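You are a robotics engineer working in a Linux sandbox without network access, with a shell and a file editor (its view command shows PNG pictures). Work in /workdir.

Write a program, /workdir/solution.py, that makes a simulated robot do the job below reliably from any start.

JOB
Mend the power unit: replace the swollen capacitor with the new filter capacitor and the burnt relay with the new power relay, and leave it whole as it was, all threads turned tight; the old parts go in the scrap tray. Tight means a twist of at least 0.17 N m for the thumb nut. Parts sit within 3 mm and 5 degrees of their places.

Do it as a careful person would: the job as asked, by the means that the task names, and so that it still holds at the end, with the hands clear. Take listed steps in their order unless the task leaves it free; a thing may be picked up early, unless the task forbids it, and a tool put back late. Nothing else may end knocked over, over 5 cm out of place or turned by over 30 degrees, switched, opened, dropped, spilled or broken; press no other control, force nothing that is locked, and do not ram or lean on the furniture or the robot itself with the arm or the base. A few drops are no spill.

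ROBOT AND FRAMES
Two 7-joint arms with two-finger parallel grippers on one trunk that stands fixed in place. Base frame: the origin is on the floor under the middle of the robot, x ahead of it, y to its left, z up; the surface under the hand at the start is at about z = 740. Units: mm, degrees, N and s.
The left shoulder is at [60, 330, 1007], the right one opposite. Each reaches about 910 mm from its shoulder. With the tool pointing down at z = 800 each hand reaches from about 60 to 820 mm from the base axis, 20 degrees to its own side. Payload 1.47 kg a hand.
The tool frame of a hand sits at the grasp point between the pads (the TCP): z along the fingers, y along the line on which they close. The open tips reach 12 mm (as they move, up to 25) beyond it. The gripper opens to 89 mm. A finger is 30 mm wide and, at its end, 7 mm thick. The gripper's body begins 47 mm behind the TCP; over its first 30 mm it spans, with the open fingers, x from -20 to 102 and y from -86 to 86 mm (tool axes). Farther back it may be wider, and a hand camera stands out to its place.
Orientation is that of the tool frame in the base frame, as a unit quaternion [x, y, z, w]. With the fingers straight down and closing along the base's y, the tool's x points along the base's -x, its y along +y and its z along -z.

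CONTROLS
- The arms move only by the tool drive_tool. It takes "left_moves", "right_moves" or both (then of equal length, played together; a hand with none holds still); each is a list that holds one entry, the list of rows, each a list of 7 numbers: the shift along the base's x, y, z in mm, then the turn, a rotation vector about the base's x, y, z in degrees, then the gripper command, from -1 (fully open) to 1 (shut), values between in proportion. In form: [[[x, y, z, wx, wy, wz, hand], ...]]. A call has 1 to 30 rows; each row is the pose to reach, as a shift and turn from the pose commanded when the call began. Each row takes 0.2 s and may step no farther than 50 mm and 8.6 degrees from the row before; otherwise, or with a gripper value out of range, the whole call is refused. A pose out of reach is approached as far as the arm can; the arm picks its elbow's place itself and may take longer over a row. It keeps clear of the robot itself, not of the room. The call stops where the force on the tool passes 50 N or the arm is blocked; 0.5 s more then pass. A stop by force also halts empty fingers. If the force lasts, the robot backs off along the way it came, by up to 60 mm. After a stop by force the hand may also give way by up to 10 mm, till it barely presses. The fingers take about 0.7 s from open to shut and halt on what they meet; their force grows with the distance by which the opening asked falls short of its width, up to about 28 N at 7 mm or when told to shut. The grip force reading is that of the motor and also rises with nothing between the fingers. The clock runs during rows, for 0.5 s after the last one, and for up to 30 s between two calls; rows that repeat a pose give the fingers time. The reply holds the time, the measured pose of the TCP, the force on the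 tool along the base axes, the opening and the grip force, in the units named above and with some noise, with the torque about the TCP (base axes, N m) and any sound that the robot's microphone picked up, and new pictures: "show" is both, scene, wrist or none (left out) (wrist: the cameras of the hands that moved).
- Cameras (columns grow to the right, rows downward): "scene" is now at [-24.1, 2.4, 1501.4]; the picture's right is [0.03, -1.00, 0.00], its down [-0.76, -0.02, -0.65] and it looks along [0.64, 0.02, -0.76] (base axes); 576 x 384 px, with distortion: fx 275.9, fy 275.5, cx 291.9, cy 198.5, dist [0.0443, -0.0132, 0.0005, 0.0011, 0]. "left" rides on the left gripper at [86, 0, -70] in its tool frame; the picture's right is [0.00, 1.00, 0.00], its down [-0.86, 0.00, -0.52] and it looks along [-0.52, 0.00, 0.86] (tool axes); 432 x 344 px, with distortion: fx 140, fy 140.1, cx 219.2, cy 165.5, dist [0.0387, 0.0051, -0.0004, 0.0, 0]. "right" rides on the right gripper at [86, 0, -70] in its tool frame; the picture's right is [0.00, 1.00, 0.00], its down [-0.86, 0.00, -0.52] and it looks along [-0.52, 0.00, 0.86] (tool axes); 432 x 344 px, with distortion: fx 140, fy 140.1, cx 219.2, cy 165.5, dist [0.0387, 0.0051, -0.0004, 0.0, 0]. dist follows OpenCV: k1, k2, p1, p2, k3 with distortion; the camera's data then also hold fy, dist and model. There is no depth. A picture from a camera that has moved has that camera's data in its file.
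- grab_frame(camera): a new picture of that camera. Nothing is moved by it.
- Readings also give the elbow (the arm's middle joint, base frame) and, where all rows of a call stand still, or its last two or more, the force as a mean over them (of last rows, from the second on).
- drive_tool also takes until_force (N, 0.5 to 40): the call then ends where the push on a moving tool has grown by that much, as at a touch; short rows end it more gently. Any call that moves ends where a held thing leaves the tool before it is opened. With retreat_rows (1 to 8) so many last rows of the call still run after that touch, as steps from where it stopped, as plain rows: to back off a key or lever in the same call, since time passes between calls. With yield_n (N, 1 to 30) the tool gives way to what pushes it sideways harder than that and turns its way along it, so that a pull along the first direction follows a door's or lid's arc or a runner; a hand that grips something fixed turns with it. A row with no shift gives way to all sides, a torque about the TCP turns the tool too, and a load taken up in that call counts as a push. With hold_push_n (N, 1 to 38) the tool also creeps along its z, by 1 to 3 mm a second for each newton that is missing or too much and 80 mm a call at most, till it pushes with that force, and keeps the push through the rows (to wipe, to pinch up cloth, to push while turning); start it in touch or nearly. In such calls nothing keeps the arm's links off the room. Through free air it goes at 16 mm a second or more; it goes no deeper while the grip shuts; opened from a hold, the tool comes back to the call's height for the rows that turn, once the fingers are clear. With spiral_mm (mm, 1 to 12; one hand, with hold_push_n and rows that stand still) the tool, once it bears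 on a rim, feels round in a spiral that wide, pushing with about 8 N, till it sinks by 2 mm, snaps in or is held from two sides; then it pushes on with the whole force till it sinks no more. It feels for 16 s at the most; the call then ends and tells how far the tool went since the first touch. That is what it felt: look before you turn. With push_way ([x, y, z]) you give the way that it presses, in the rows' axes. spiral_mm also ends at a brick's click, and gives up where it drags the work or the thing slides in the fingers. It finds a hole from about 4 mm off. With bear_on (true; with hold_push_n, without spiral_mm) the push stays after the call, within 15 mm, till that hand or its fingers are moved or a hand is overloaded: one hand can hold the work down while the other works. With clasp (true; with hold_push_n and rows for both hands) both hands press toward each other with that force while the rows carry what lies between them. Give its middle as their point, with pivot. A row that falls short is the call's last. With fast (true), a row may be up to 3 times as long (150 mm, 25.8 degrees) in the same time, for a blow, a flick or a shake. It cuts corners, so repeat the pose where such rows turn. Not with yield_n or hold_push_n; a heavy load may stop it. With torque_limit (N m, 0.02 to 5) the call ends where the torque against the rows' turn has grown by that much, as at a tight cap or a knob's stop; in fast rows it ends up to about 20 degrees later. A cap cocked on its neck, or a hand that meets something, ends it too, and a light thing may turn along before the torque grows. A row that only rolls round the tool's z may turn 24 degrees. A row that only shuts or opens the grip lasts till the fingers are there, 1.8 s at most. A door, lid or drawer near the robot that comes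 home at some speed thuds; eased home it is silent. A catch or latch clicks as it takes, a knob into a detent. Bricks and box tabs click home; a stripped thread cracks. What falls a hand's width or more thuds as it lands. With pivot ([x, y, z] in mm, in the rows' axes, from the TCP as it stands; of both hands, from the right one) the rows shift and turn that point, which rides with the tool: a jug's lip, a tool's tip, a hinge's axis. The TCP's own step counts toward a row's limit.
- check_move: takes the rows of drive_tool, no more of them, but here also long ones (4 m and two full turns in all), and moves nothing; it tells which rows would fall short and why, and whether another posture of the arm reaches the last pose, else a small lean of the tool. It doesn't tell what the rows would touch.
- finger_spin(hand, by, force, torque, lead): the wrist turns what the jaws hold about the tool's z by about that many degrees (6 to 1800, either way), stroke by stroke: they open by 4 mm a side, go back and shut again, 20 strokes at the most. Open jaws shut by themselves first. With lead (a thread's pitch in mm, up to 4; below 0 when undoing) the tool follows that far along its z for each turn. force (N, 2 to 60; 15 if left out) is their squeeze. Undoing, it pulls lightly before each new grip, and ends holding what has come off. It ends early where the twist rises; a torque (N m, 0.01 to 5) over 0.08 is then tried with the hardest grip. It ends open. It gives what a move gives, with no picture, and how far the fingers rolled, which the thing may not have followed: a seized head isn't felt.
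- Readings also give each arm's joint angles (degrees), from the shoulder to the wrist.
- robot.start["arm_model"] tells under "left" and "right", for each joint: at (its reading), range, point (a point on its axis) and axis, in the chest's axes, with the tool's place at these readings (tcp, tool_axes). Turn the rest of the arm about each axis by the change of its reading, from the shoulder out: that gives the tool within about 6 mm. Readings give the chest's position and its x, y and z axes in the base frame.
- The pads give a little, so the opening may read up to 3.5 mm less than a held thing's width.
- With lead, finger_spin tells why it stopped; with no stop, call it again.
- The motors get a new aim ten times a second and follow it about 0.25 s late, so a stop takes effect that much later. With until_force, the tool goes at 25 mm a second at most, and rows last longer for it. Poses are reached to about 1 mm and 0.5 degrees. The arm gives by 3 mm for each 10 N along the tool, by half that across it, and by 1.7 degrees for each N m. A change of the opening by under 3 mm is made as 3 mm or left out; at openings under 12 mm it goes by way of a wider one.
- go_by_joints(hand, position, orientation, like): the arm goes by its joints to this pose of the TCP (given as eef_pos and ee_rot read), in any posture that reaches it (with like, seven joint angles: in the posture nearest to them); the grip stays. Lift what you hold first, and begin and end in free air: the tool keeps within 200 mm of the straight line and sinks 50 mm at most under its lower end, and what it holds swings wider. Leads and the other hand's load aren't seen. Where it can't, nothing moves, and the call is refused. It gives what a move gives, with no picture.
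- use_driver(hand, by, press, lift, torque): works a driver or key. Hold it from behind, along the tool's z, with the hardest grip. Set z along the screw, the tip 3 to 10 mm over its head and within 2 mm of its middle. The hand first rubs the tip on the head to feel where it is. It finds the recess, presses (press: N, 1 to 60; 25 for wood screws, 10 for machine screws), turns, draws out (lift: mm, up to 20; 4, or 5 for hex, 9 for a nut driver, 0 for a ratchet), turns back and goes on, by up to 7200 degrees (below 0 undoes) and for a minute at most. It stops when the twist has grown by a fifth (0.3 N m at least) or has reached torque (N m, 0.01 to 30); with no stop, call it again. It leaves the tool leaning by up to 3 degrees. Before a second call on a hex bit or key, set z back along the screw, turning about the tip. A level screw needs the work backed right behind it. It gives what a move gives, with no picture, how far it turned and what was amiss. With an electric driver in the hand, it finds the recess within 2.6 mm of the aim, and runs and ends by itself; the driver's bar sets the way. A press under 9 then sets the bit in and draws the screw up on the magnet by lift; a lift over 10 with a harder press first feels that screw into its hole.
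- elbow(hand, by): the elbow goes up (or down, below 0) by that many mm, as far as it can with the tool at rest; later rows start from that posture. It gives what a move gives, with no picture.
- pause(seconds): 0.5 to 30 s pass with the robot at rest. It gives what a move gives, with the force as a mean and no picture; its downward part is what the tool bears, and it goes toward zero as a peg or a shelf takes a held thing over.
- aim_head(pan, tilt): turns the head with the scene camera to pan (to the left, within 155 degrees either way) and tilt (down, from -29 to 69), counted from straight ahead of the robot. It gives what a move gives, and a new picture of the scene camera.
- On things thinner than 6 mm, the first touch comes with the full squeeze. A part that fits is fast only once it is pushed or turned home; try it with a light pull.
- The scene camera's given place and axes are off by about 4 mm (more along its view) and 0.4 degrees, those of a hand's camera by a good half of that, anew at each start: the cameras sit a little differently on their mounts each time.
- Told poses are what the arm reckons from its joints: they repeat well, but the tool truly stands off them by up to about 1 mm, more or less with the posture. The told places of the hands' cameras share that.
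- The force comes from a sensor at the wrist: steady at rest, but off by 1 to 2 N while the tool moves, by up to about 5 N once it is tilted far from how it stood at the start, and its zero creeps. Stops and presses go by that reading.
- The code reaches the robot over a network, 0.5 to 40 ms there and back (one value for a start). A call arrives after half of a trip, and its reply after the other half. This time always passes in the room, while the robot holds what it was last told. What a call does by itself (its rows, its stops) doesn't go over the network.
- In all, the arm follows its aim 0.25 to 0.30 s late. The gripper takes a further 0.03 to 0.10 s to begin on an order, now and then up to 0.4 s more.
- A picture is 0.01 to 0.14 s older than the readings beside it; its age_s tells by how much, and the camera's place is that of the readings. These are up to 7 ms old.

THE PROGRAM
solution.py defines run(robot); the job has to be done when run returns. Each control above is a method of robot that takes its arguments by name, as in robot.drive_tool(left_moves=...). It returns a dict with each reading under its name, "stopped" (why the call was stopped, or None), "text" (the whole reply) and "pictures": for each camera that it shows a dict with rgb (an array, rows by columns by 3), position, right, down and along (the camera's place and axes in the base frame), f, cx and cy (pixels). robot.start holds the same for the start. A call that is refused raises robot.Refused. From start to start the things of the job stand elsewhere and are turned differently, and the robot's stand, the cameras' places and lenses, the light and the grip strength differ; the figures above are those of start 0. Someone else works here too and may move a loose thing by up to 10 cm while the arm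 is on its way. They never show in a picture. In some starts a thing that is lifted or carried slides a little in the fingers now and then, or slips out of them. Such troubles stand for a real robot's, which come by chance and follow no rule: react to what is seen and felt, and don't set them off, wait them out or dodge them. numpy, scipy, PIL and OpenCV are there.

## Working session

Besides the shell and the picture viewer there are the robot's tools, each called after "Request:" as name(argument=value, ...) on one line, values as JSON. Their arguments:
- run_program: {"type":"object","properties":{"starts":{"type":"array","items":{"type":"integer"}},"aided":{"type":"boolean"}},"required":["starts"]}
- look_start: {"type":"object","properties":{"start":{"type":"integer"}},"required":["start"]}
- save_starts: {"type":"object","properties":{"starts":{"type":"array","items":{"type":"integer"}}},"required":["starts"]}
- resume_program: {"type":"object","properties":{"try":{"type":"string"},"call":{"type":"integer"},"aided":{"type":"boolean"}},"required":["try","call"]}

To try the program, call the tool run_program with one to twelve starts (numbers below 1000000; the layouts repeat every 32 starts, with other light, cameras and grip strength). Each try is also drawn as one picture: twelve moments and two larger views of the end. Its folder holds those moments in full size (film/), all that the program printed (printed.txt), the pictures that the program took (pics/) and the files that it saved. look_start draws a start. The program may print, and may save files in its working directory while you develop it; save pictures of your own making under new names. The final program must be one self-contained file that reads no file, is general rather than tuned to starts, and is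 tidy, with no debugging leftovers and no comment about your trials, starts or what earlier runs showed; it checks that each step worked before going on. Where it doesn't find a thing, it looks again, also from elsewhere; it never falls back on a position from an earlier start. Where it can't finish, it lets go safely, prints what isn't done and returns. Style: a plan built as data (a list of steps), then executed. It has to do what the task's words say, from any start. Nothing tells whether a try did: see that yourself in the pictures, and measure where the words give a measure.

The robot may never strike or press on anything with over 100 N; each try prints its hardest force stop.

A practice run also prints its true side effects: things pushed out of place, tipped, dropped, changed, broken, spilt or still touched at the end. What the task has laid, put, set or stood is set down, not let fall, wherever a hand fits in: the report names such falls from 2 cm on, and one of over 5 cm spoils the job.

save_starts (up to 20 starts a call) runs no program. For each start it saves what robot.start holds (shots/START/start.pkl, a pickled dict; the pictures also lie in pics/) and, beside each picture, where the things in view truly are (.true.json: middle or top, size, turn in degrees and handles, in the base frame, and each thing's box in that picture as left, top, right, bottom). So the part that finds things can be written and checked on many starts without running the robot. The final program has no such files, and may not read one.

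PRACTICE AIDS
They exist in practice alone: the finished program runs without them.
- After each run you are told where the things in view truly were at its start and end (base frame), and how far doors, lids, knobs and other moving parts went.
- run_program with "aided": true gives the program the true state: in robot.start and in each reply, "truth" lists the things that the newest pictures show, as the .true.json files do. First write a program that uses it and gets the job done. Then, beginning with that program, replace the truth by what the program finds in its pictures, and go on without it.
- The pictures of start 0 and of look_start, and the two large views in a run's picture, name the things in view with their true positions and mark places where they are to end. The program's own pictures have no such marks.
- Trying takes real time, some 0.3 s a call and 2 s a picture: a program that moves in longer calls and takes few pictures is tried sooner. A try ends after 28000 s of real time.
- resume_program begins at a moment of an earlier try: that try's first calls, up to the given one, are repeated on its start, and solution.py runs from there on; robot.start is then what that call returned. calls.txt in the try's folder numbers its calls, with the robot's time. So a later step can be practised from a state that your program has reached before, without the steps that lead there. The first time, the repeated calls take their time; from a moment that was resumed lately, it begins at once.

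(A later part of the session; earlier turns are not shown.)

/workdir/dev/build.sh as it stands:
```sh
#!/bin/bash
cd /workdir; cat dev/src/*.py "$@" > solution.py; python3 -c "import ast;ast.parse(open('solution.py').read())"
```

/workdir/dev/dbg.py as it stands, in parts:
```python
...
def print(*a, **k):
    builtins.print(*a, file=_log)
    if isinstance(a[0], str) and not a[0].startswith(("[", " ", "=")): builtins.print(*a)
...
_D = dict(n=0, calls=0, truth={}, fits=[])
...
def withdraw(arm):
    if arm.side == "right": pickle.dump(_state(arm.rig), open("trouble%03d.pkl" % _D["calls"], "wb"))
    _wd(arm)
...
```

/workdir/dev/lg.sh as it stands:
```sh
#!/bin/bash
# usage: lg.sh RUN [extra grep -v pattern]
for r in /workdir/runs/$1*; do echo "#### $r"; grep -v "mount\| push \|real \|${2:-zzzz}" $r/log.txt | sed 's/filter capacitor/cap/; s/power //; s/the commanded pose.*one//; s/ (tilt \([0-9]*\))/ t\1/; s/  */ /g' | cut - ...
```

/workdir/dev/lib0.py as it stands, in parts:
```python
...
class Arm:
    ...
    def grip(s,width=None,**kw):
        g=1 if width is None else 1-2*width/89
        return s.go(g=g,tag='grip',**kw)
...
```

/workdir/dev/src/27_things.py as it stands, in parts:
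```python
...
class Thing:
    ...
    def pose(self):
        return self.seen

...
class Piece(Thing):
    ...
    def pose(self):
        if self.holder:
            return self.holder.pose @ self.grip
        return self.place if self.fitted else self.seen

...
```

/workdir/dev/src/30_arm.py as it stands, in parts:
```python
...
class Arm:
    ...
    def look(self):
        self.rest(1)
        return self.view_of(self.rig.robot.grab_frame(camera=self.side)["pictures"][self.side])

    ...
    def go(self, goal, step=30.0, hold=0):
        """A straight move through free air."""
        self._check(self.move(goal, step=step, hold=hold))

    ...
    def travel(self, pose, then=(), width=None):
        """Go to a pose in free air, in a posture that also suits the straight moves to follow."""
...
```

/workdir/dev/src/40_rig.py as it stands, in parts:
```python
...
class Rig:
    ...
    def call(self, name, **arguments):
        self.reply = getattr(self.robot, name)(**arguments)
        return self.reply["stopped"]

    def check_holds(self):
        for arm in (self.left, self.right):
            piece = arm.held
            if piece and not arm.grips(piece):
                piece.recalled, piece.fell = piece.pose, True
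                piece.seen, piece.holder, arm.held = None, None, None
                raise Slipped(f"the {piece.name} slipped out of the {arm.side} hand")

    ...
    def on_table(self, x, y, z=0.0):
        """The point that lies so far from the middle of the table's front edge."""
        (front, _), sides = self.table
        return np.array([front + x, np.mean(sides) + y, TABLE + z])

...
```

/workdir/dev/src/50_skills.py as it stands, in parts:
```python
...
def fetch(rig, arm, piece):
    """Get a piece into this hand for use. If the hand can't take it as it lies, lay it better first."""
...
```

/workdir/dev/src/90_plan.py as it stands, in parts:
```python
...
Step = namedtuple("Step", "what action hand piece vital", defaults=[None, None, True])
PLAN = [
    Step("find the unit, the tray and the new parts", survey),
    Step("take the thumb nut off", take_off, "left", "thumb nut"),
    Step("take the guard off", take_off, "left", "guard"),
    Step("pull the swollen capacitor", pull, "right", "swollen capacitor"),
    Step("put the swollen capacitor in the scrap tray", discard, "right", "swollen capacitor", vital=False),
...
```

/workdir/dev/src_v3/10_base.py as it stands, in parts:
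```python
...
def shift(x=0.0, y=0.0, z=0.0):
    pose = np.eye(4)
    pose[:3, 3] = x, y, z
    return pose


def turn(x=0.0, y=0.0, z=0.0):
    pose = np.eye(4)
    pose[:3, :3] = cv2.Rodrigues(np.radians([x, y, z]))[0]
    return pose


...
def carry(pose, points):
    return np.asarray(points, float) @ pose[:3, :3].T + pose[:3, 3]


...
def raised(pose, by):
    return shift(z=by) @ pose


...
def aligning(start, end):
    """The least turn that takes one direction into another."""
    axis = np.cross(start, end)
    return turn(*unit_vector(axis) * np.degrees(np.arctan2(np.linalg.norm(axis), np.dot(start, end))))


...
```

Request:
run_program(starts=[27,16,15,9], aided=true)

```text
start 27: the program ran to its end; ended at 270 s after 200 calls; force stops 0; side effects: none; picture: runs/028_start27/film.png
truly, at the start (base frame, mm): vented guard middle [615.0, 32.0, 795.0], turned -90.0 degrees; filter capacitor middle [731.0, 74.0, 755.0], turned -150.0 degrees; power relay middle [600.0, 275.0, 758.0], turned -56.0 degrees; thumb nut middle [615.0, 32.0, 829.0], turned -90.0 degrees; burnt relay middle [584.0, 32.0, 788.0], turned -90.0 degrees; psu scrap top [538.0, -91.0, 744.0], turned 2.0 degrees; scrap tray middle [538.0, -91.0, 751.0], turned 2.0 degrees; spares holder middle [585.0, 304.0, 747.0], turned -86.0 degrees; power unit middle [615.0, 80.0, 785.0], turned -90.0 degrees; microfibre cloth middle [573.0, -512.0, 853.0], its own corners [[480.0, -415.0, 853.0], [474.0, -600.0, 853.0], [660.0, -607.0, 853.0], [666.0, -422.0, 853.0]], 100% lying open
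truly, at the end (base frame, mm): vented guard middle [615.0, 32.0, 795.0], turned -90.0 degrees; filter capacitor middle [521.0, -73.0, 759.0], turned 133.0 degrees; power relay middle [570.0, -91.0, 763.0], turned -90.0 degrees; thumb nut middle [615.0, 32.0, 829.0], turned -90.0 degrees; swollen capacitor middle [646.0, 32.0, 791.0], turned -90.0 degrees; burnt relay middle [584.0, 32.0, 788.0], turned -90.0 degrees; psu scrap top [539.0, -91.0, 744.0], turned 2.0 degrees; scrap tray middle [539.0, -91.0, 751.0], turned 2.0 degrees; power unit middle [615.0, 80.0, 785.0], turned -90.0 degrees; spares holder middle [585.0, 304.0, 747.0], turned -86.0 degrees; leaflet middle [895.0, 151.0, 873.0], turned -96.0 degrees; microfibre cloth middle [573.0, -512.0, 853.0], its own corners [[480.0, -415.0, 853.0], [474.0, -600.0, 853.0], [660.0, -607.0, 853.0], [666.0, -422.0, 853.0]], 100% lying open
cap: the filter capacitor slipped out of the left hand
relay: the power relay didn't come to rest where it should
relay: the power relay didn't come to rest where it should
The power unit is mended.

start 16: the program ran to its end; ended at 231 s after 170 calls; force stops 0; side effects: psu capacitor on the floor; picture: runs/028_start16/film.png
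truly, at the start (base frame, mm): vented guard middle [665.0, 32.0, 795.0], turned -90.0 degrees; filter capacitor middle [526.0, 148.0, 755.0], turned -153.0 degrees; power relay middle [626.0, 234.0, 756.0], turned -82.0 degrees; thumb nut middle [665.0, 32.0, 829.0], turned -90.0 degrees; burnt relay middle [634.0, 32.0, 788.0], turned -90.0 degrees; psu scrap top [577.0, -110.0, 744.0], turned 16.0 degrees; spares holder middle [675.0, 287.0, 747.0], turned -82.0 degrees; power unit middle [665.0, 80.0, 785.0], turned -90.0 degrees; scrap tray middle [577.0, -110.0, 751.0], turned 16.0 degrees
truly, at the end (base frame, mm): vented guard middle [665.0, 32.0, 795.0], turned -90.0 degrees; power relay middle [608.0, -101.0, 763.0], turned -90.0 degrees; thumb nut middle [665.0, 32.0, 829.0], turned -90.0 degrees; swollen capacitor middle [696.0, 32.0, 791.0], turned -90.0 degrees; burnt relay middle [634.0, 32.0, 788.0], turned -90.0 degrees; psu scrap top [577.0, -110.0, 744.0], turned 16.0 degrees; scrap tray middle [577.0, -110.0, 751.0], turned 16.0 degrees; power unit middle [665.0, 80.0, 785.0], turned -90.0 degrees; leaflet middle [924.0, 3.0, 873.0], turned -88.0 degrees; spares holder middle [675.0, 287.0, 747.0], turned -82.0 degrees; microfibre cloth middle [623.0, -512.0, 853.0], its own corners [[530.0, -415.0, 853.0], [524.0, -600.0, 853.0], [710.0, -607.0, 853.0], [716.0, -422.0, 853.0]], 100% lying open
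cap: the filter capacitor slipped out of the left hand
Can't cap: the filter capacitor is nowhere to be seen.
Not done: cap

start 15: the program ran to its end; ended at 179 s after 129 calls; force stops 0; side effects: none; picture: runs/028_start15/film.png
truly, at the start (base frame, mm): vented guard middle [665.0, 32.0, 795.0], turned -90.0 degrees; filter capacitor middle [537.0, 242.0, 755.0], turned 115.0 degrees; power relay middle [746.0, 214.0, 755.0], turned -50.0 degrees; thumb nut middle [665.0, 32.0, 829.0], turned -90.0 degrees; psu scrap top [675.0, -131.0, 744.0], turned -32.0 degrees; scrap tray middle [675.0, -131.0, 751.0], turned -32.0 degrees; microfibre cloth middle [623.0, -512.0, 853.0], its own corners [[530.0, -415.0, 853.0], [524.0, -600.0, 853.0], [710.0, -607.0, 853.0], [716.0, -422.0, 853.0]], 100% lying open
truly, at the end (base frame, mm): vented guard middle [665.0, 32.0, 795.0], turned -90.0 degrees; filter capacitor middle [709.0, -131.0, 759.0], turned -66.0 degrees; power relay middle [653.0, -115.0, 763.0], turned -90.0 degrees; thumb nut middle [665.0, 32.0, 829.0], turned -90.0 degrees; swollen capacitor middle [696.0, 32.0, 791.0], turned -90.0 degrees; burnt relay middle [634.0, 32.0, 788.0], turned -90.0 degrees; psu scrap top [678.0, -131.0, 744.0], turned -31.0 degrees; scrap tray middle [678.0, -131.0, 751.0], turned -31.0 degrees; power unit middle [665.0, 80.0, 785.0], turned -90.0 degrees; leaflet middle [912.0, -64.0, 873.0], turned -96.0 degrees; microfibre cloth middle [623.0, -512.0, 853.0], its own corners [[530.0, -415.0, 853.0], [524.0, -600.0, 853.0], [710.0, -607.0, 853.0], [716.0, -422.0, 853.0]], 100% lying open; spares holder middle [752.0, 269.0, 747.0], turned -84.0 degrees; chip tray middle [920.0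, -470.0, 854.0], turned -90.0 degrees
The power unit is mended.

start 9: the program ran to its end; ended at 299 s after 199 calls; force stops 0; side effects: none; picture: runs/028_start9/film.png
truly, at the start (base frame, mm): vented guard middle [665.0, 82.0, 795.0], turned -90.0 degrees; filter capacitor middle [555.0, 461.0, 755.0], turned 102.0 degrees; power relay middle [491.0, 193.0, 753.0], turned 137.0 degrees; thumb nut middle [665.0, 82.0, 829.0], turned -90.0 degrees; burnt relay middle [634.0, 82.0, 788.0], turned -90.0 degrees; psu scrap top [650.0, -89.0, 744.0], turned -32.0 degrees; power unit middle [665.0, 130.0, 785.0], turned -90.0 degrees; spares holder middle [652.0, 317.0, 747.0], turned -100.0 degrees; scrap tray middle [650.0, -89.0, 751.0], turned -32.0 degrees
truly, at the end (base frame, mm): vented guard middle [665.0, 82.0, 795.0], turned -90.0 degrees; filter capacitor middle [650.0, -101.0, 759.0], turned -98.0 degrees; power relay middle [169.0, 87.0, 59.0], turned 95.0 degrees; thumb nut middle [665.0, 82.0, 829.0], turned -90.0 degrees; swollen capacitor middle [696.0, 82.0, 791.0], turned -90.0 degrees; burnt relay middle [634.0, 82.0, 788.0], turned -90.0 degrees; psu scrap top [651.0, -89.0, 744.0], turned -32.0 degrees; microfibre cloth middle [623.0, -462.0, 853.0], its own corners [[530.0, -365.0, 853.0], [524.0, -550.0, 853.0], [710.0, -557.0, 853.0], [716.0, -372.0, 853.0]], 100% lying open; spares holder middle [652.0, 317.0, 747.0], turned -100.0 degrees; scrap tray middle [651.0, -89.0, 751.0], turned -32.0 degrees; power unit middle [665.0, 130.0, 785.0], turned -90.0 degrees
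relay: the power relay slipped out of the right hand
Can't relay: the power relay is nowhere to be seen.
Not done: relay
```

```bash
cd /workdir/dev; ./lg.sh 028_start16; ./lg.sh 028_start9
```

```text
#### /workdir/runs/028_start16
== find the unit, the tray and the new parts [0 0s]
[6 4s] v2 spot unit at [660.8 79.1 783.8] yaw -90.2 tilt 0 ERR [-4.2 -0.9 -1.2] yaw -0.2 t0 [0.94, 0.43] 0.3s
[6 4s] v2 spot scrap tray at [ 572.3 -105.8 750.4] yaw -163.8 tilt 0 ERR [-4.7 4.2 -0.6] yaw -179.8 t0 [1.5, 1.5, 0.75] 0.3s
[6 4s] v2 spot poster at [820.9 2.8 751.2] yaw -89.1 tilt 0 [1.27, 1.24, 0.73] 1.0s
[6 4s] v2 spot cap at [523.2 148.2 753.3] yaw -150.4 tilt 90 ERR [-2.8 0.2 -1.7] yaw 2.6 t90 [1.21, 0.95, 0.62] 1.6s
[6 4s] v2 spot relay at [625.2 235.4 753.5] yaw 132.4 tilt 90 ERR [-0.8 1.4 -2.5] yaw -145.6 t95 [1.05, 0.95, 0.9] 1.7s
== cap [6 4s]
[12 20s] v3 spot cap at [525.7 148.7 753.4] yaw -153.2 tilt 90 ERR [-0.3 0.7 -1.6] yaw -0.2 t90 [1.28, 1.28, 1.24] 0.6s
 traced at [525.4 149.2 753.6] yaw -153.2 tilt 92 ERR [-0.6 1.2 -1.4] yaw -0.2 t90
[16 24s] v4 spot cap at [525. 147.7 754.8] yaw -152.5 tilt 90 ERR [-1. -0.3 -0.2] yaw 0.5 t90 [1.42, 1.41, 1.13] 0.6s
 traced at [525.6 148.9 753. ] yaw -152.9 tilt 89 ERR [-0.4 0.9 -2. ] yaw 0.1 t90
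[20 31s] shut left 30.0 grip 26.6 [-0. -0.2 0.1]
[23 33s] v5 held cap moved [-0.3 0.1 -1.5] [0.1 2.4 0.1] ERR [0.3 0.2 0.1] yaw -89.0 t90
 pick left ('use', array([ 0.3, 1.3, 27.1]))
[25 38s] go_by_joints {'heard': 'thud'} stopped (left hand): the held thing left the tool; z 888.7 w 0.0
 carried in 2 calls: least x over edge 68, top 142
cap: the cap slipped out of the left hand
[26 39s] drive_tool {'heard': 'thud, thud'} None z 1059.8 w 88.8
[32 47s] v6 spot cap none [-0.36, -0.36] 0.2s
[35 51s] v7 spot cap none [-0.31, -0.33] 0.1s
[38 54s] v8 spot cap none [-0.33, -0.34] 0.2s
[47 62s] v10 spot cap none [-0.21, -0.22] 0.3s
[53 72s] v11 spot cap none [-0.26, -0.26] 0.1s
[59 83s] v12 spot cap none [-0.29, -0.29] 0.2s
[67 92s] v13 spot cap none [-0.32, -0.32] 0.1s
[78 110s] v14 spot cap none [0.2, 0.13, 0.09] 0.5s
[84 121s] v15 spot cap none [-0.36, -0.36] 0.2s
[88 125s] v16 spot cap none [0.27, 0.26, 0.24] 0.7s
[96 139s] v17 spot cap none [-0.31, -0.33] 0.1s
[99 144s] v18 spot cap none [0.03, 0.03] 0.1s
[102 147s] v19 spot cap none [-0.04, -0.04] 0.1s
Can't cap: the cap is nowhere to be seen.
== relay [113 161s]
[116 163s] v20 spot relay at [627. 236.3 754.4] yaw 141.5 tilt 90 ERR [ 1. 2.3 -1.6] yaw -136.5 t95 [1.13, 1.13, 1.07] 0.6s
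 traced at [626.9 234.2 754.4] yaw 141.7 tilt 91 ERR [ 0.9 0.2 -1.6] yaw -136.3 t95
[123 171s] v21 spot relay at [627.9 231.6 753.9] yaw 157.6 tilt 90 ERR [ 1.9 -2.4 -2.1] yaw -120.4 t95 [1.25, 1.24, 1.24] 0.6s
 traced at [626. 234.3 756. ] yaw 156.7 tilt 96 ERR [-0. 0.3 0. ] yaw -121.3 t95
[128 176s] v22 spot relay at [624.7 234.3 757.1] yaw 154.4 tilt 96 ERR [-1.3 0.3 1.1] yaw -123.6 t95 [1.47, 1.39, 1.22] 0.5s
 traced at [625.3 234.7 756.9] yaw 154.5 tilt 97 ERR [-0.7 0.7 0.9] yaw -123.5 t95
[132 182s] shut left 25.9 grip 27.1 [ 0.2 -0.4 0.1]
[135 185s] v23 held relay moved [-0.3 0. 0. ] [-0. -0.3 0. ] ERR [ 0.6 0. -0.3] yaw -118.6 t95
 pick left ('use', array([ 10.1, -4.5, -25.9]))
[139 190s] v24 held relay moved [0.2 0. 0.3] [-0. 0. 0.] ERR [ 0.8 0.5 -0.5] yaw -1.9 t69
 key False -0.0
[144 199s] v25 held relay moved [-0. -0.2 0. ] [-0. 0. 0.1] ERR [ 0.8 0.3 -0.5] yaw -2.0 t69
 key True -0.0
[144 199s] v25 held relay moved [-0. -0.2 0. ] [-0. 0. 0.1] ERR [ 0.8 0.3 -0.5] yaw -2.0 t69
[148 204s] shut right 25.9 grip 26.8 [-2.3 -1.2 -0.7]
 carried in 3 calls: least x over edge 145, top 136
[161 220s] v26 spot unit at [664.6 79.6 784.6] yaw -89.7 tilt 0 ERR [-0.4 -0.4 -0.4] yaw 0.3 t0 [1.24, 1.22, 1.22] 0.2s
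[161 220s] v26 held relay moved [-0.9 0.1 1.6] [ 0. -1.1 -0. ] ERR [-2.7 0.4 2.3] yaw -0.3 t1
 R [161 220s] roll 0.2 tilt 1.0/1 [1.4 0.4 3.3] g [-0. -0. 1.] w 25.9
[164 222s] v27 spot scrap tray at [ 577.1 -109.2 751.5] yaw -163.2 tilt 0 ERR [0.1 0.8 0.5] yaw -179.2 t0 [1.86, 1.83, 1.81] 0.1s
 feel set_down short 15.6
Not done: cap
#### /workdir/runs/028_start9
== find the unit, the tray and the new parts [0 0s]
[10 14s] v2 spot unit at [665.5 129.4 783.5] yaw -90.3 tilt 0 ERR [ 0.5 -0.6 -1.5] yaw -0.3 t0 [0.87, 0.34] 0.4s
[10 14s] v2 spot scrap tray at [652.2 -88.3 750. ] yaw 147.6 tilt 0 ERR [ 2.2 0.7 -1. ] yaw 179.6 t0 [1.41, 1.41, 0.75] 0.4s
[10 14s] v2 spot poster at [786.3 217.9 751.6] yaw -84.8 tilt 0 [1.39, 1.37, 1.04] 1.1s
[10 14s] v2 spot cap at [556.3 462.3 754.8] yaw -168.5 tilt 90 ERR [ 1.3 1.3 -0.2] yaw 89.5 t90 [1.02, 0.58, 0.58] 1.2s
[10 14s] v2 spot relay at [497.9 190.7 752.6] yaw 46.8 tilt 90 ERR [ 6.9 -2.3 -0.4] yaw -90.2 t90 [1.19, 1.13, 1.11] 1.1s
== cap [10 14s]
[16 28s] v3 spot cap at [555.2 462.3 754.4] yaw -168.8 tilt 90 ERR [ 0.2 1.3 -0.6] yaw 89.2 t90 [1.23, 1.22, 1.21] 0.6s
 traced at [555.1 462.2 754.4] yaw -168.6 tilt 90 ERR [ 0.1 1.2 -0.6] yaw 89.4 t90
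[23 41s] v4 spot cap at [556.7 461.2 753.9] yaw -168.1 tilt 90 ERR [ 1.7 0.2 -1.1] yaw 89.9 t90 [1.43, 1.33, 1.21] 0.8s
 traced at [555. 460.9 755.3] yaw -167.9 tilt 91 ERR [-0. -0.1 0.3] yaw 90.1 t90
[27 48s] shut left 29.6 grip 28.3 [-0.2 0.2 0.5]
[30 50s] v5 held cap moved [-0.2 0. 0.6] [-0. 0. 0.] ERR [-0.5 -0.1 -0.1] yaw 91.1 t90
 pick left ('use', array([ 1.2, 11.4, 12. ]))
[34 57s] v6 held cap moved [ 0.8 -0. -0.3] [ 0. -0.4 -0. ] ERR [1.3 0. 0.2] yaw 13.3 t69
 key True 0.1
[39 66s] v7 held cap moved [-0.3 -0. 0.3] [0. 0.2 0. ] ERR [1. 0.1 0.5] yaw 13.3 t69
[43 71s] shut right 30.0 grip 28.3 [-0.3 -0.4 -1. ]
 carried in 3 calls: least x over edge 112, top 166
[56 88s] v8 spot unit at [666.2 129. 785.3] yaw -89.9 tilt 0 ERR [ 1.2 -1. 0.3] yaw 0.1 t0 [1.23, 1.23, 1.23] 0.2s
[56 88s] v8 held cap moved [ 0.2 -0. 0.3] [-0. -0.1 -0. ] ERR [0.9 0.4 0.2] yaw 0.7 t1
 R [56 88s] roll -0.8 tilt 0.2/1 [-0.9 0.4 -0.2] g [-0. -0. 1.] w 30.0
 carried in 2 calls: least x over edge 195, top 153
[60 94s] v9 spot scrap tray at [651.4 -89.7 751.6] yaw -31.9 tilt 0 ERR [ 1.4 -0.7 0.6] yaw 0.1 t0 [1.67, 1.65, 1.56] 0.2s
 carried in 2 calls: least x over edge 234, top 109
 feel set_down short 15.6
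== relay [67 104s]
[74 114s] v10 spot relay at [491. 192.7 753.7] yaw 137.4 tilt 90 ERR [ 0. -0.3 0.7] yaw 0.4 t90 [1.45, 1.27, 1.26] 0.6s
 traced at [490.9 192.6 753.6] yaw 137.3 tilt 90 ERR [-0.1 -0.4 0.6] yaw 0.3 t90
[82 123s] v11 spot relay at [489.8 193.4 754.2] yaw 138.0 tilt 90 ERR [-1.2 0.4 1.2] yaw 1.0 t90 [1.6, 1.6, 1.59] 0.5s
 traced at [490.2 193.1 753.9] yaw 137.8 tilt 91 ERR [-0.8 0.1 0.9] yaw 0.8 t90
[86 129s] shut left 25.8 grip 27.7 [-0.2 -0. 0.5]
[89 132s] v12 held relay moved [0.2 0. 0.7] [-0. -0.7 -0. ] ERR [ 0.1 -0.2 0.2] yaw 162.9 t90
 pick left ('use', array([ 1. , -0.8, -42.2]))
[93 137s] v13 held relay moved [-0.1 -0. 0.1] [-0. -0.2 0. ] ERR [ 0.4 -0.5 0.7] yaw 2.1 t70
 key False 0.0
[98 146s] v14 held relay moved [-0.4 0.1 0.4] [-0. -0.3 0. ] ERR [-0.1 -0.3 1. ] yaw 2.1 t70
 key True 0.0
[98 146s] v14 held relay moved [-0.4 0.1 0.4] [-0. -0.3 0. ] ERR [-0.1 -0.3 1. ] yaw 2.1 t70
[102 151s] shut right 25.8 grip 28.0 [-0.2 0.2 -0.3]
[110 163s] go_by_joints {'heard': 'thud, thud'} stopped (right hand): the held thing left the tool; z 900.7 w 0.0
relay: the relay slipped out of the right hand
[123 186s] v15 spot relay none [0.22, 0.22, 0.22] 0.3s
[126 191s] v16 spot relay none [-0.6, -0.6] 0.1s
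[129 194s] v17 spot relay none [0.33, 0.25, 0.25] 0.8s
[137 204s] v19 spot relay none [-0.52, -0.54] 0.1s
[142 214s] v20 spot relay none [0.08, 0.08, 0.08] 0.3s
[150 228s] v21 spot relay none [-0.6, -0.6] 0.1s
[156 234s] v22 spot relay none [-0.5, -0.55] 0.1s
[165 250s] v23 spot relay none [0.0, 0.0] 0.1s
[171 260s] v24 spot relay none [-0.6, -0.6] 0.1s
[175 264s] v25 spot relay none [0.0, 0.0] 0.1s
[183 276s] v26 spot relay none [-0.59, -0.59] 0.1s
[186 282s] v27 spot relay none [0.1, 0.06, 0.05] 0.6s
[189 285s] v28 spot relay none [-0.6, -0.6] 0.2s
Can't relay: the relay is nowhere to be seen.
Not done: relay
```

```bash
cd /workdir/dev; ./lg.sh 028_start27; ./lg.sh 028_start15
```

```text
#### /workdir/runs/028_start27
== find the unit, the tray and the new parts [0 0s]
[8 12s] v2 spot unit at [612.3 79.9 784.4] yaw -90.2 tilt 0 ERR [-2.7 -0.1 -0.6] yaw -0.2 t0 [0.99, 0.8, 0.6] 0.6s
[8 12s] v2 spot scrap tray at [534.6 -90.6 751.2] yaw 2.0 tilt 0 ERR [-3.4 0.4 0.2] yaw -0.0 t0 [1.51, 1.5, 0.9] 0.3s
[8 12s] v2 spot poster at [801. 164.8 751.3] yaw -97.7 tilt 0 [1.39, 1.01, 0.92] 1.2s
[8 12s] v2 spot cap none [0.75, 0.69, 0.52] 1.5s
[8 12s] v2 spot relay at [598.3 286.4 754.2] yaw 46.4 tilt 90 ERR [-1.7 11.4 -3.8] yaw 102.4 t90 [1.32, 1.3, 1.3] 1.7s
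[14 28s] v3 spot cap at [730.1 74.5 754.8] yaw -149.4 tilt 90 ERR [-0.9 0.5 -0.2] yaw 0.6 t90 [1.27, 0.78, 0.7] 0.5s
== cap [14 28s]
[17 32s] v4 spot cap at [731. 74.4 754.7] yaw -150.1 tilt 90 ERR [ 0. 0.4 -0.3] yaw -0.1 t90 [1.47, 1.47, 1.47] 0.8s
 traced at [730.9 74.4 754.6] yaw -150.2 tilt 90 ERR [-0.1 0.4 -0.4] yaw -0.2 t90
[22 41s] v5 spot cap at [731.3 73.8 755.2] yaw -149.6 tilt 90 ERR [ 0.3 -0.2 0.2] yaw 0.4 t90 [1.31, 1.3, 1.3] 0.8s
 traced at [730.9 73.9 754.5] yaw -150.0 tilt 90 ERR [-0.1 -0.1 -0.5] yaw 0.0 t90
[26 48s] shut left 29.5 grip 21.6 [-0.1 -0.1 0. ]
[29 51s] v6 held cap moved [ 0.1 0. -0.4] [ 0. -0.2 0. ] ERR [-0. 0. 0.4] yaw -90.9 t90
 pick left ('move', array([ -0.3, 0.1, -150. ]))
 carried in 5 calls: least x over edge 85, top 85
 feel set_down short 15.6
[43 70s] v7 spot cap at [478.4 115. 754.8] yaw -0.3 tilt 90 ERR [ 7.4 -1. -0.2] yaw 89.7 t90 [1.29, 1.28, 1.27] 0.7s
 traced at [478.4 115.2 754.4] yaw -0.5 tilt 91 ERR [ 7.4 -0.8 -0.6] yaw 89.5 t90
[48 78s] v8 spot cap at [471. 116.1 755. ] yaw 178.8 tilt 90 ERR [ 0. 0.1 -0. ] yaw -91.2 t90 [1.51, 1.12, 1.05] 0.9s
 traced at [471. 115.6 754.7] yaw -179.8 tilt 89 ERR [ 0. -0.4 -0.3] yaw -89.8 t90
[51 81s] v9 spot cap at [470.8 115.9 755.1] yaw -179.8 tilt 90 ERR [-0.2 -0.1 0.1] yaw -89.8 t90 [1.56, 1.56, 1.55] 0.8s
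 traced at [470.7 116.3 754.9] yaw -179.8 tilt 88 ERR [-0.3 0.3 -0.1] yaw -89.8 t90
[55 87s] shut left 29.5 grip 22.2 [0.1 0.2 0.2]
[56 89s] drive_tool {} stopped in row 6 (left hand): the held thing left the tool; z 836.3 w 0.0
cap: the cap slipped out of the left hand
[63 96s] v10 spot cap at [401.4 97.6 754.8] yaw -166.2 tilt 90 ERR [-0.6 0.6 -0.2] yaw -89.2 t89 [1.2, 0.92, 0.92] 0.9s
[66 98s] v11 spot cap at [402.1 97.7 754.7] yaw -166.9 tilt 90 ERR [ 0.1 0.7 -0.3] yaw -89.9 t89 [1.44, 1.44, 1.0] 1.0s
 traced at [401.9 97.5 754.7] yaw -166.7 tilt 91 ERR [-0.1 0.5 -0.3] yaw -89.7 t89
[70 103s] v12 spot cap at [402.1 97.5 754.6] yaw -166.7 tilt 91 ERR [ 0.1 0.5 -0.4] yaw -89.7 t89 [1.51, 1.5, 0.94] 0.9s
 traced at [402. 97.4 754.6] yaw -166.2 tilt 91 ERR [-0. 0.4 -0.4] yaw -89.2 t89
[74 109s] shut left 29.2 grip 21.7 [0. 0.1 0.2]
[77 112s] v13 held cap moved [-0.2 -0.1 -0. ] [-0. 0.3 0. ] ERR [-0. -0.5 0.6] yaw -89.5 t90
 pick left ('use', array([-0.1, -1.1, 13.8]))
 carried in 2 calls: least x over edge 25, top 160
[82 120s] v14 held cap moved [ 0.1 -0. -0.3] [-0. -0.5 0. ] ERR [ 0. -0. -0.4] yaw -85.3 t69
 key True -45.3
[88 129s] v15 held cap moved [-0. -0. -0.1] [-0. -0.2 0.1] ERR [-0. -0. -0.3] yaw -85.4 t69
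[92 134s] shut right 30.0 grip 22.0 [-0.2 -0.3 -1. ]
[101 149s] v16 spot unit at [616.4 79.1 785.3] yaw -89.9 tilt 0 ERR [ 1.4 -0.9 0.3] yaw 0.1 t0 [1.3, 1.3, 1.3] 0.1s
[101 149s] v16 held cap moved [0.4 0. 0.5] [0. 0.1 0. ] ERR [0.1 0.1 0.2] yaw -46.2 t1
 R [101 149s] roll 39.8 tilt 0.1/1 [-0.2 0.1 0.2] g [ 0. -0. 1.] w 30.0
 carried in 2 calls: least x over edge 136, top 140
[105 154s] v17 spot scrap tray at [539.3 -92. 751.5] yaw 1.7 tilt 0 ERR [ 1.3 -1. 0.5] yaw -0.3 t0 [1.89, 1.88, 1.88] 0.2s
 feel set_down short 16.0
== relay [111 163s]
[118 174s] v18 spot relay at [601. 275.8 753.7] yaw -44.6 tilt 90 ERR [ 1. 0.8 -4.3] yaw 11.4 t90 [1.6, 1.58, 1.58] 0.6s
 traced at [600.9 275.9 754.2] yaw -44.6 tilt 89 ERR [ 0.9 0.9 -3.8] yaw 11.4 t90
[128 186s] v19 spot relay at [598.9 276.8 755.5] yaw -45.0 tilt 89 ERR [-1.1 1.8 -2.5] yaw 11.0 t90 [1.4, 1.34, 1.31] 0.5s
 traced at [599.6 275.8 756.9] yaw -45.0 tilt 90 ERR [-0.4 0.8 -1.1] yaw 11.0 t90
 feel pick_up short 5.7
[132 193s] shut left 26.0 grip 22.5 [0.5 0.9 3.7]
[135 195s] v20 held relay moved [ 0.5 0.1 -0.8] [-0. 0.4 0. ] ERR [-0.3 0.5 -0. ] yaw -123.9 t90
 pick left ('use', array([ 0.4, 0.4, 135. ]))
[139 201s] v21 held relay moved [ 0.5 -0. -0.4] [0. 0.1 0. ] ERR [ 0.4 0. -0. ] yaw -0.3 t70
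 key False 0.0
[144 210s] v22 held relay moved [-0.6 0.1 0.7] [ 0. 0.9 -0. ] ERR [-0.2 0.1 0.7] yaw -0.3 t70
 key True 0.0
[144 210s] v22 held relay moved [-0.6 0.1 0.7] [ 0. 0.9 -0. ] ERR [-0.2 0.1 0.7] yaw -0.3 t70
[148 214s] shut right 26.0 grip 21.7 [-0.1 0.1 -0.9]
 carried in 4 calls: least x over edge 88, top 137
[161 229s] v23 spot unit at [616. 79.3 785.7] yaw -89.8 tilt 0 ERR [ 1. -0.7 0.7] yaw 0.2 t0 [1.4, 1.4, 1.4] 0.1s
[161 229s] v23 held relay moved [-1.3 0. 0.5] [ 0. -1. -0.] ERR [-0.9 0.7 -0.4] yaw 0.1 t1
 R [161 229s] roll -0.2 tilt 0.7/1 [ 1. 0.7 -0. ] g [-0. -0. 1.] w 26.0
[164 232s] v24 spot scrap tray at [538.5 -92.6 751.2] yaw 1.7 tilt 0 ERR [ 0.5 -0.6 0.2] yaw -0.3 t0 [1.67, 1.67, 1.67] 0.1s
 carried in 2 calls: least x over edge 119, top 113
 feel set_down short 45.1
[171 239s] v25 held relay moved [-0.3 0. 1. ] [0. 1. 0.] ERR [-0.8 0.3 1.3] yaw -0.4 t2
relay: the relay didn't come to rest where it should
[176 243s] v26 spot unit at [616.2 79.1 785.7] yaw -89.9 tilt 0 ERR [ 1.2 -0.9 0.7] yaw 0.1 t0 [1.38, 1.38, 1.38] 0.2s
[176 243s] v26 held relay moved [-0.2 -0. 0.1] [ 0. -0.3 0. ] ERR [-1.3 0.1 1.2] yaw 0.1 t1
 R [176 243s] roll 0.0 tilt 0.4/1 [0.7 0.1 1.6] g [-0. 0. 1.] w 26.0
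[179 246s] v27 spot scrap tray at [538.7 -92.1 751. ] yaw 1.6 tilt 0 ERR [ 0.7 -1.1 -0. ] yaw -0.4 t0 [1.65, 1.63, 1.63] 0.2s
 carried in 2 calls: least x over edge 119, top 112
 feel set_down short 43.7
[186 252s] v28 held relay moved [ 0.7 -0. -0.4] [-0. 0.8 -0. ] ERR [-0.9 0. 0.5] yaw 0.3 t1
relay: the relay didn't come to rest where it should
[191 257s] v29 spot unit at [616.1 79.5 786. ] yaw -89.8 tilt 0 ERR [ 1.1 -0.5 1. ] yaw 0.2 t0 [1.4, 1.4, 1.39] 0.2s
[191 257s] v29 held relay moved [-0.5 0. 0.2] [-0. -0.6 -0. ] ERR [-1. -0.2 1.2] yaw 0.1 t1
 R [191 257s] roll -0.2 tilt 1.0/1 [ 0.4 -0.2 1.5] g [-0. 0. 1.] w 26.0
[194 261s] v30 spot scrap tray at [539.4 -91.6 751.5] yaw -178.5 tilt 0 ERR [ 0.4 -0.6 0.5] yaw 179.5 t0 [1.64, 1.64, 1.64] 0.2s
 feel set_down short 14.7
The unit is mended.
#### /workdir/runs/028_start15
== find the unit, the tray and the new parts [0 0s]
[9 12s] v2 spot unit at [666.2 80.2 785.3] yaw -90.1 tilt 0 ERR [1.2 0.2 0.3] yaw -0.1 t0 [1.04, 0.41] 0.4s
[9 12s] v2 spot scrap tray at [ 677.2 -133.6 751.2] yaw -31.9 tilt 0 ERR [ 2.2 -2.6 0.2] yaw 0.1 t0 [1.38, 1.37, 1.1] 0.3s
[9 12s] v2 spot poster at [821.6 -55.6 751. ] yaw -92.8 tilt 0 [1.51, 0.97, 0.93] 0.9s
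[9 12s] v2 spot cap at [538.5 240.9 755.1] yaw 117.3 tilt 90 ERR [ 1.5 -1.1 0.1] yaw 2.3 t90 [1.12, 1.0, 0.57] 1.5s
[9 12s] v2 spot relay at [749.3 214.3 753.6] yaw 40.0 tilt 90 ERR [ 3.3 0.3 -1.4] yaw 90.0 t90 [1.27, 1.12, 1.12] 1.4s
== cap [9 12s]
[12 20s] v3 spot cap at [537.5 241.5 755. ] yaw 115.3 tilt 90 ERR [ 0.5 -0.5 -0. ] yaw 0.3 t90 [1.14, 1.13, 1.12] 0.8s
 traced at [537.5 241.5 755.2] yaw 115.2 tilt 92 ERR [ 0.5 -0.5 0.2] yaw 0.2 t90
[21 31s] v4 spot cap at [537. 241.9 754.8] yaw 114.9 tilt 90 ERR [-0. -0.1 -0.2] yaw -0.1 t90 [1.48, 1.46, 1.31] 0.6s
 traced at [537.2 241.6 754.7] yaw 114.9 tilt 91 ERR [ 0.2 -0.4 -0.3] yaw -0.1 t90
[25 38s] shut left 29.7 grip 28.0 [-0.1 -0.2 0.1]
[28 40s] v5 held cap moved [0. 0. 0.] [-0. 0.4 -0. ] ERR [-0.3 -0.4 0.5] yaw 161.0 t90
 pick left ('use', array([ 0.6, -1. , -65.1]))
[32 44s] v6 held cap moved [ 0.4 -0. -0.3] [-0. -0.4 0. ] ERR [ 0.2 -0.4 0.2] yaw -0.1 t69
 key True -0.4
[37 53s] v7 held cap moved [-0.1 0.1 -0.3] [-0.1 -0.9 0. ] ERR [ 0.1 -0.3 -0. ] yaw -0.1 t69
[41 59s] shut right 29.9 grip 27.8 [-0.2 0.2 -1.2]
 carried in 3 calls: least x over edge 148, top 148
[53 76s] v8 spot unit at [666.2 79.2 785.6] yaw -90.1 tilt 0 ERR [ 1.2 -0.8 0.6] yaw -0.1 t0 [1.25, 1.25, 1.25] 0.2s
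[53 76s] v8 held cap moved [-0.3 0. 0.1] [0. 0.5 0. ] ERR [ 0.4 -0.3 -0.2] yaw 0.1 t0
 R [53 76s] roll 0.0 tilt 0.2/0 [-0.3 -0.3 -0.3] g [0. 0. 1.] w 29.9
 carried in 2 calls: least x over edge 228, top 140
[57 80s] v9 spot scrap tray at [ 676.1 -132.4 751.7] yaw -31.7 tilt 0 ERR [ 1.1 -1.4 0.7] yaw 0.3 t0 [1.75, 1.75, 1.73] 0.2s
 feel set_down short 16.0
== relay [63 89s]
[76 108s] v10 spot relay at [737.2 210.4 759.8] yaw -230.2 tilt 0 ERR [-8.8 -3.6 4.8] yaw 179.8 t90 [1.52, 1.52, 1.52] 0.6s
 traced at [737.4 210.4 759.6] yaw -230.2 tilt 2 ERR [-8.6 -3.6 4.6] yaw 179.8 t90
[82 118s] v11 spot relay at [744.9 213. 753.2] yaw 31.3 tilt 90 ERR [-1.1 -1. -1.8] yaw 81.3 t90 [1.39, 1.33, 1.33] 0.8s
 traced at [744.9 212.7 755.9] yaw 36.3 tilt 89 ERR [-1.1 -1.3 0.9] yaw 86.3 t90
[85 124s] v12 spot relay at [746.5 214. 756.7] yaw 41.6 tilt 89 ERR [ 0.5 -0. 1.7] yaw 91.6 t90 [1.43, 1.4, 1.24] 0.6s
 traced at [745.7 213.5 755.7] yaw 42.0 tilt 90 ERR [-0.3 -0.5 0.7] yaw 92.0 t90
[89 130s] shut left 26.5 grip 27.6 [ 0.4 -0.3 0.6]
[92 133s] v13 held relay moved [0.5 0. 1.7] [ 0. 3.8 -0. ] ERR [0.1 0.4 0.7] yaw 178.8 t94
 pick left ('use', array([ -0.1, -0.3, -138. ]))
 carried in 3 calls: least x over edge 85, top 160
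[98 138s] v14 held relay moved [-0. 0. -0.] [ 0. 0.4 -0. ] ERR [-0. -0.1 0.6] yaw 0.1 t71
 key False -0.0
[103 147s] v15 held relay moved [ 0.7 0.3 -0.5] [-0.1 0.1 -0.6] ERR [0.6 0.1 0.1] yaw 0.8 t71
 key True -0.0
[103 147s] v15 held relay moved [ 0.7 0.3 -0.5] [-0.1 0.1 -0.6] ERR [0.6 0.1 0.1] yaw 0.8 t71
[107 152s] shut right 26.0 grip 28.2 [-0.3 0. -0.9]
 carried in 3 calls: least x over edge 115, top 149
[119 166s] v16 spot unit at [666. 79.7 785.7] yaw -89.9 tilt 0 ERR [ 1. -0.3 0.7] yaw 0.1 t0 [1.32, 1.32, 1.31] 0.2s
[119 166s] v16 held relay moved [-0.3 0.1 -1.1] [ 0. -0.4 -0. ] ERR [ 0.4 -0.7 -0.1] yaw -0.1 t1
 R [119 166s] roll 0.0 tilt 0.5/1 [-0.4 -0.7 -0.3] g [-0. 0. 1.] w 26.0
[122 169s] v17 spot scrap tray at [ 678. -131.5 751.7] yaw -31.3 tilt 0 ERR [-0. -0.5 0.7] yaw -0.3 t0 [1.61, 1.59, 1.58] 0.2s
 carried in 2 calls: least x over edge 212, top 110
 feel set_down short 16.5
The unit is mended.
```

```bash
cd /workdir/runs; sed -n 20,28p 028_start16/calls.txt | cut -c1-330; echo; sed -n 102,112p 028_start9/calls.txt | cut -c1-330; echo; sed -n 53,58p 028_start27/calls.txt | cut -c1-330; ls 028_start27 | head -80 | tr '\n' ' '
```

```text
20 30.9 s drive_tool
21 32.6 s drive_tool
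22 33.3 s drive_tool
23 33.3 s grab_frame
24 36.3 s go_by_joints
25 38.5 s go_by_joints
26 39.4 s drive_tool
27 40.4 s drive_tool
28 41.3 s drive_tool

102 151.1 s drive_tool
103 152.1 s drive_tool
104 153.1 s drive_tool
105 154.3 s drive_tool
106 156.4 s go_by_joints
107 157.9 s go_by_joints
108 159.3 s go_by_joints
109 160.5 s go_by_joints
110 163.0 s go_by_joints
111 164.0 s drive_tool
112 165.0 s drive_tool

53 85.2 s drive_tool
54 86.4 s drive_tool
55 87.3 s drive_tool
56 89.0 s drive_tool
57 89.9 s drive_tool
58 90.9 s drive_tool
calls.txt f002_filter_.pkl f002_poster.pkl f002_power_r.pkl f002_power_u.pkl f002_scrap_t.pkl f003_filter_.pkl f004_filter_.pkl f005_filter_.pkl f006_filter_.pkl f007_filter_.pkl f008_filter_.pkl f009_filter_.pkl f010_filter_.pkl f011_filter_.pkl f012_filter_.pkl f013_filter_.pkl f014_filter_.pkl f015_filter_.pkl f016_filter_.pkl f016_power_u.pkl f017_scrap_t.pkl f018_power_r.pkl f019_power_r.pkl f020_power_r.pkl f021_power_r.pkl f022_power_r.pkl f023_power_r.pkl f023_power_u.pkl f024_scrap_t.pkl f025_power_r.pkl f026_power_r.pkl f026_power_u.pkl f027_scrap_t.pkl f028_power_r.pkl f029_power_r.pkl f029_power_u.pkl f030_scrap_t.pkl film film.png log.txt pics printed.txt solution.py step00.pkl step01.pkl step02.pkl trouble056.pkl trouble171.pkl trouble186.pkl v001.pkl v002.pkl v003.pkl v004.pkl v005.pkl v006.pkl v007.pkl v008.pkl v009.pkl v010.pkl v011.pkl v012.pkl v013.pkl v014.pkl v015.pkl v016.pkl v017.pkl v018.pkl v019.pkl v020.pkl v021.pkl v022.pkl v023.pkl v024.pkl v025.pkl v026.pkl v027.pkl v028.pkl v029.pkl v030.pkl 
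```

View /workdir/runs/028_start9/film.png

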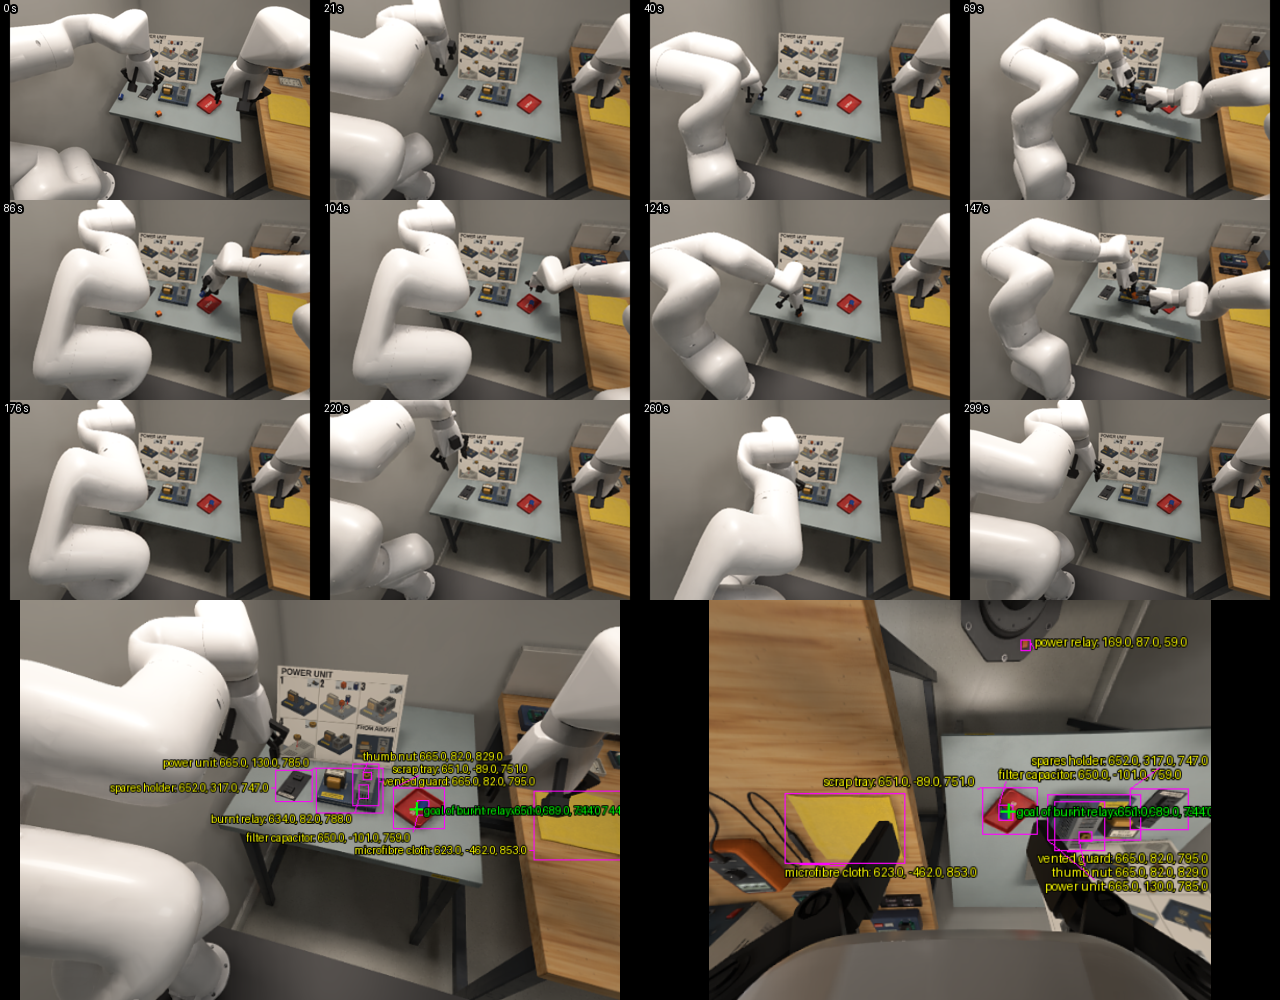

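```bash
cd /workdir/dev; cat > x2.py <<'E'

def drop_series(rig, arm, part):
    for h, dip in _SERIES[part.is_round]:
        try:
            fetch(rig, arm, part)
            level = turn(x=180) @ aligning(-part.grip[:3, 2], (1, 0, 0))
            level = shift(*-carry(level @ part.grip, part.bounds[0].pose[:3, 3])) @ level
            tool = shift(*rig.on_table(105, -20, h + 20)) @ turn(z=90) @ turn(y=dip) @ level
            arm.travel(raised(tool, 60), [tool]); arm.go(tool); before = part.middle
        except Slipped as t:
            print("   slipped", t); withdraw(arm); continue
        arm.command = -0.3; rig.call("drive_tool", left_moves=[[[0, 0, 0, 0, 0, 0, -0.3]] * 12]); heard = rig.reply.get("heard")
        rig.right.look(); t = _D["truth"].get(part.name)
        print("   DROP", part.name, h, dip, heard, t and (np.array(t["centre"]) - before, t["tilt"]))
        try: rig.check_holds()
        except Slipped: withdraw(arm)
_SERIES = {True: [(10, 0), (25, 20), (25, 0), (50, 30), (50, 10), (100, 20)], False: [(25, 20), (50, 30), (50, 10), (100, 20), (140, 20)]}
PLAN[1:] = [Step("cap", drop_series, "left", "filter capacitor", False), Step("relay", drop_series, "left", "power relay", False)]
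E
./build.sh dev/dbg.py dev/resume.py dev/x2.py
```

```text
(no output)
```

Request:
run_program(starts=[0,3], aided=true)

```text
start 0: the program ran to its end; ended at 404 s after 281 calls; force stops 0; side effects: none; picture: runs/029_start0/film.png
truly, at the start (base frame, mm): vented guard middle [615.0, 32.0, 795.0], turned -90.0 degrees; filter capacitor middle [683.0, 349.0, 755.0], turned -145.0 degrees; power relay middle [520.0, 245.0, 753.0], turned -159.0 degrees; thumb nut middle [615.0, 32.0, 829.0], turned -90.0 degrees; burnt relay middle [584.0, 32.0, 788.0], turned -90.0 degrees; psu scrap top [558.0, -181.0, 744.0], turned -19.0 degrees; scrap tray middle [558.0, -181.0, 751.0], turned -19.0 degrees; power unit middle [615.0, 80.0, 785.0], turned -90.0 degrees
truly, at the end (base frame, mm): vented guard middle [615.0, 32.0, 795.0], turned -90.0 degrees; filter capacitor middle [523.0, 116.0, 755.0], turned 176.0 degrees; power relay middle [534.0, 76.0, 759.0], turned -1.0 degrees; thumb nut middle [615.0, 32.0, 829.0], turned -90.0 degrees; burnt relay middle [584.0, 32.0, 788.0], turned -90.0 degrees; psu scrap top [558.0, -181.0, 744.0], turned -19.0 degrees; power unit middle [615.0, 80.0, 785.0], turned -90.0 degrees; spares holder middle [702.0, 265.0, 747.0], turned -92.0 degrees; scrap tray middle [558.0, -181.0, 751.0], turned -19.0 degrees; leaflet middle [899.0, -2.0, 873.0], turned -87.0 degrees
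The power unit is mended.

start 3: the program ran to its end; ended at 386 s after 267 calls; force stops 0; side effects: none; picture: runs/029_start3/film.png
truly, at the start (base frame, mm): vented guard middle [665.0, 32.0, 795.0], turned -90.0 degrees; filter capacitor middle [662.0, 349.0, 755.0], turned -135.0 degrees; power relay middle [782.0, 218.0, 753.0], turned -53.0 degrees; thumb nut middle [665.0, 32.0, 829.0], turned -90.0 degrees; psu scrap top [616.0, -162.0, 744.0], turned -27.0 degrees; spares holder middle [553.0, 280.0, 747.0], turned -83.0 degrees; scrap tray middle [616.0, -162.0, 751.0], turned -27.0 degrees; power unit middle [665.0, 80.0, 785.0], turned -90.0 degrees
truly, at the end (base frame, mm): vented guard middle [665.0, 32.0, 795.0], turned -90.0 degrees; filter capacitor middle [518.0, 140.0, 762.0], turned 2.0 degrees; power relay middle [485.0, 1.0, 759.0], turned 147.0 degrees; thumb nut middle [665.0, 32.0, 829.0], turned -90.0 degrees; swollen capacitor middle [696.0, 32.0, 791.0], turned -90.0 degrees; burnt relay middle [634.0, 32.0, 788.0], turned -90.0 degrees; psu scrap top [616.0, -162.0, 744.0], turned -27.0 degrees; power unit middle [665.0, 80.0, 785.0], turned -90.0 degrees; spares holder middle [558.0, 276.0, 747.0], turned -82.0 degrees; scrap tray middle [616.0, -162.0, 751.0], turned -27.0 degrees; microfibre cloth middle [623.0, -512.0, 853.0], its own corners [[530.0, -415.0, 853.0], [524.0, -600.0, 853.0], [710.0, -607.0, 853.0], [716.0, -422.0, 853.0]], 100% lying open; leaflet middle [961.0, 106.0, 873.0], turned -90.0 degrees
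The power unit is mended.
```

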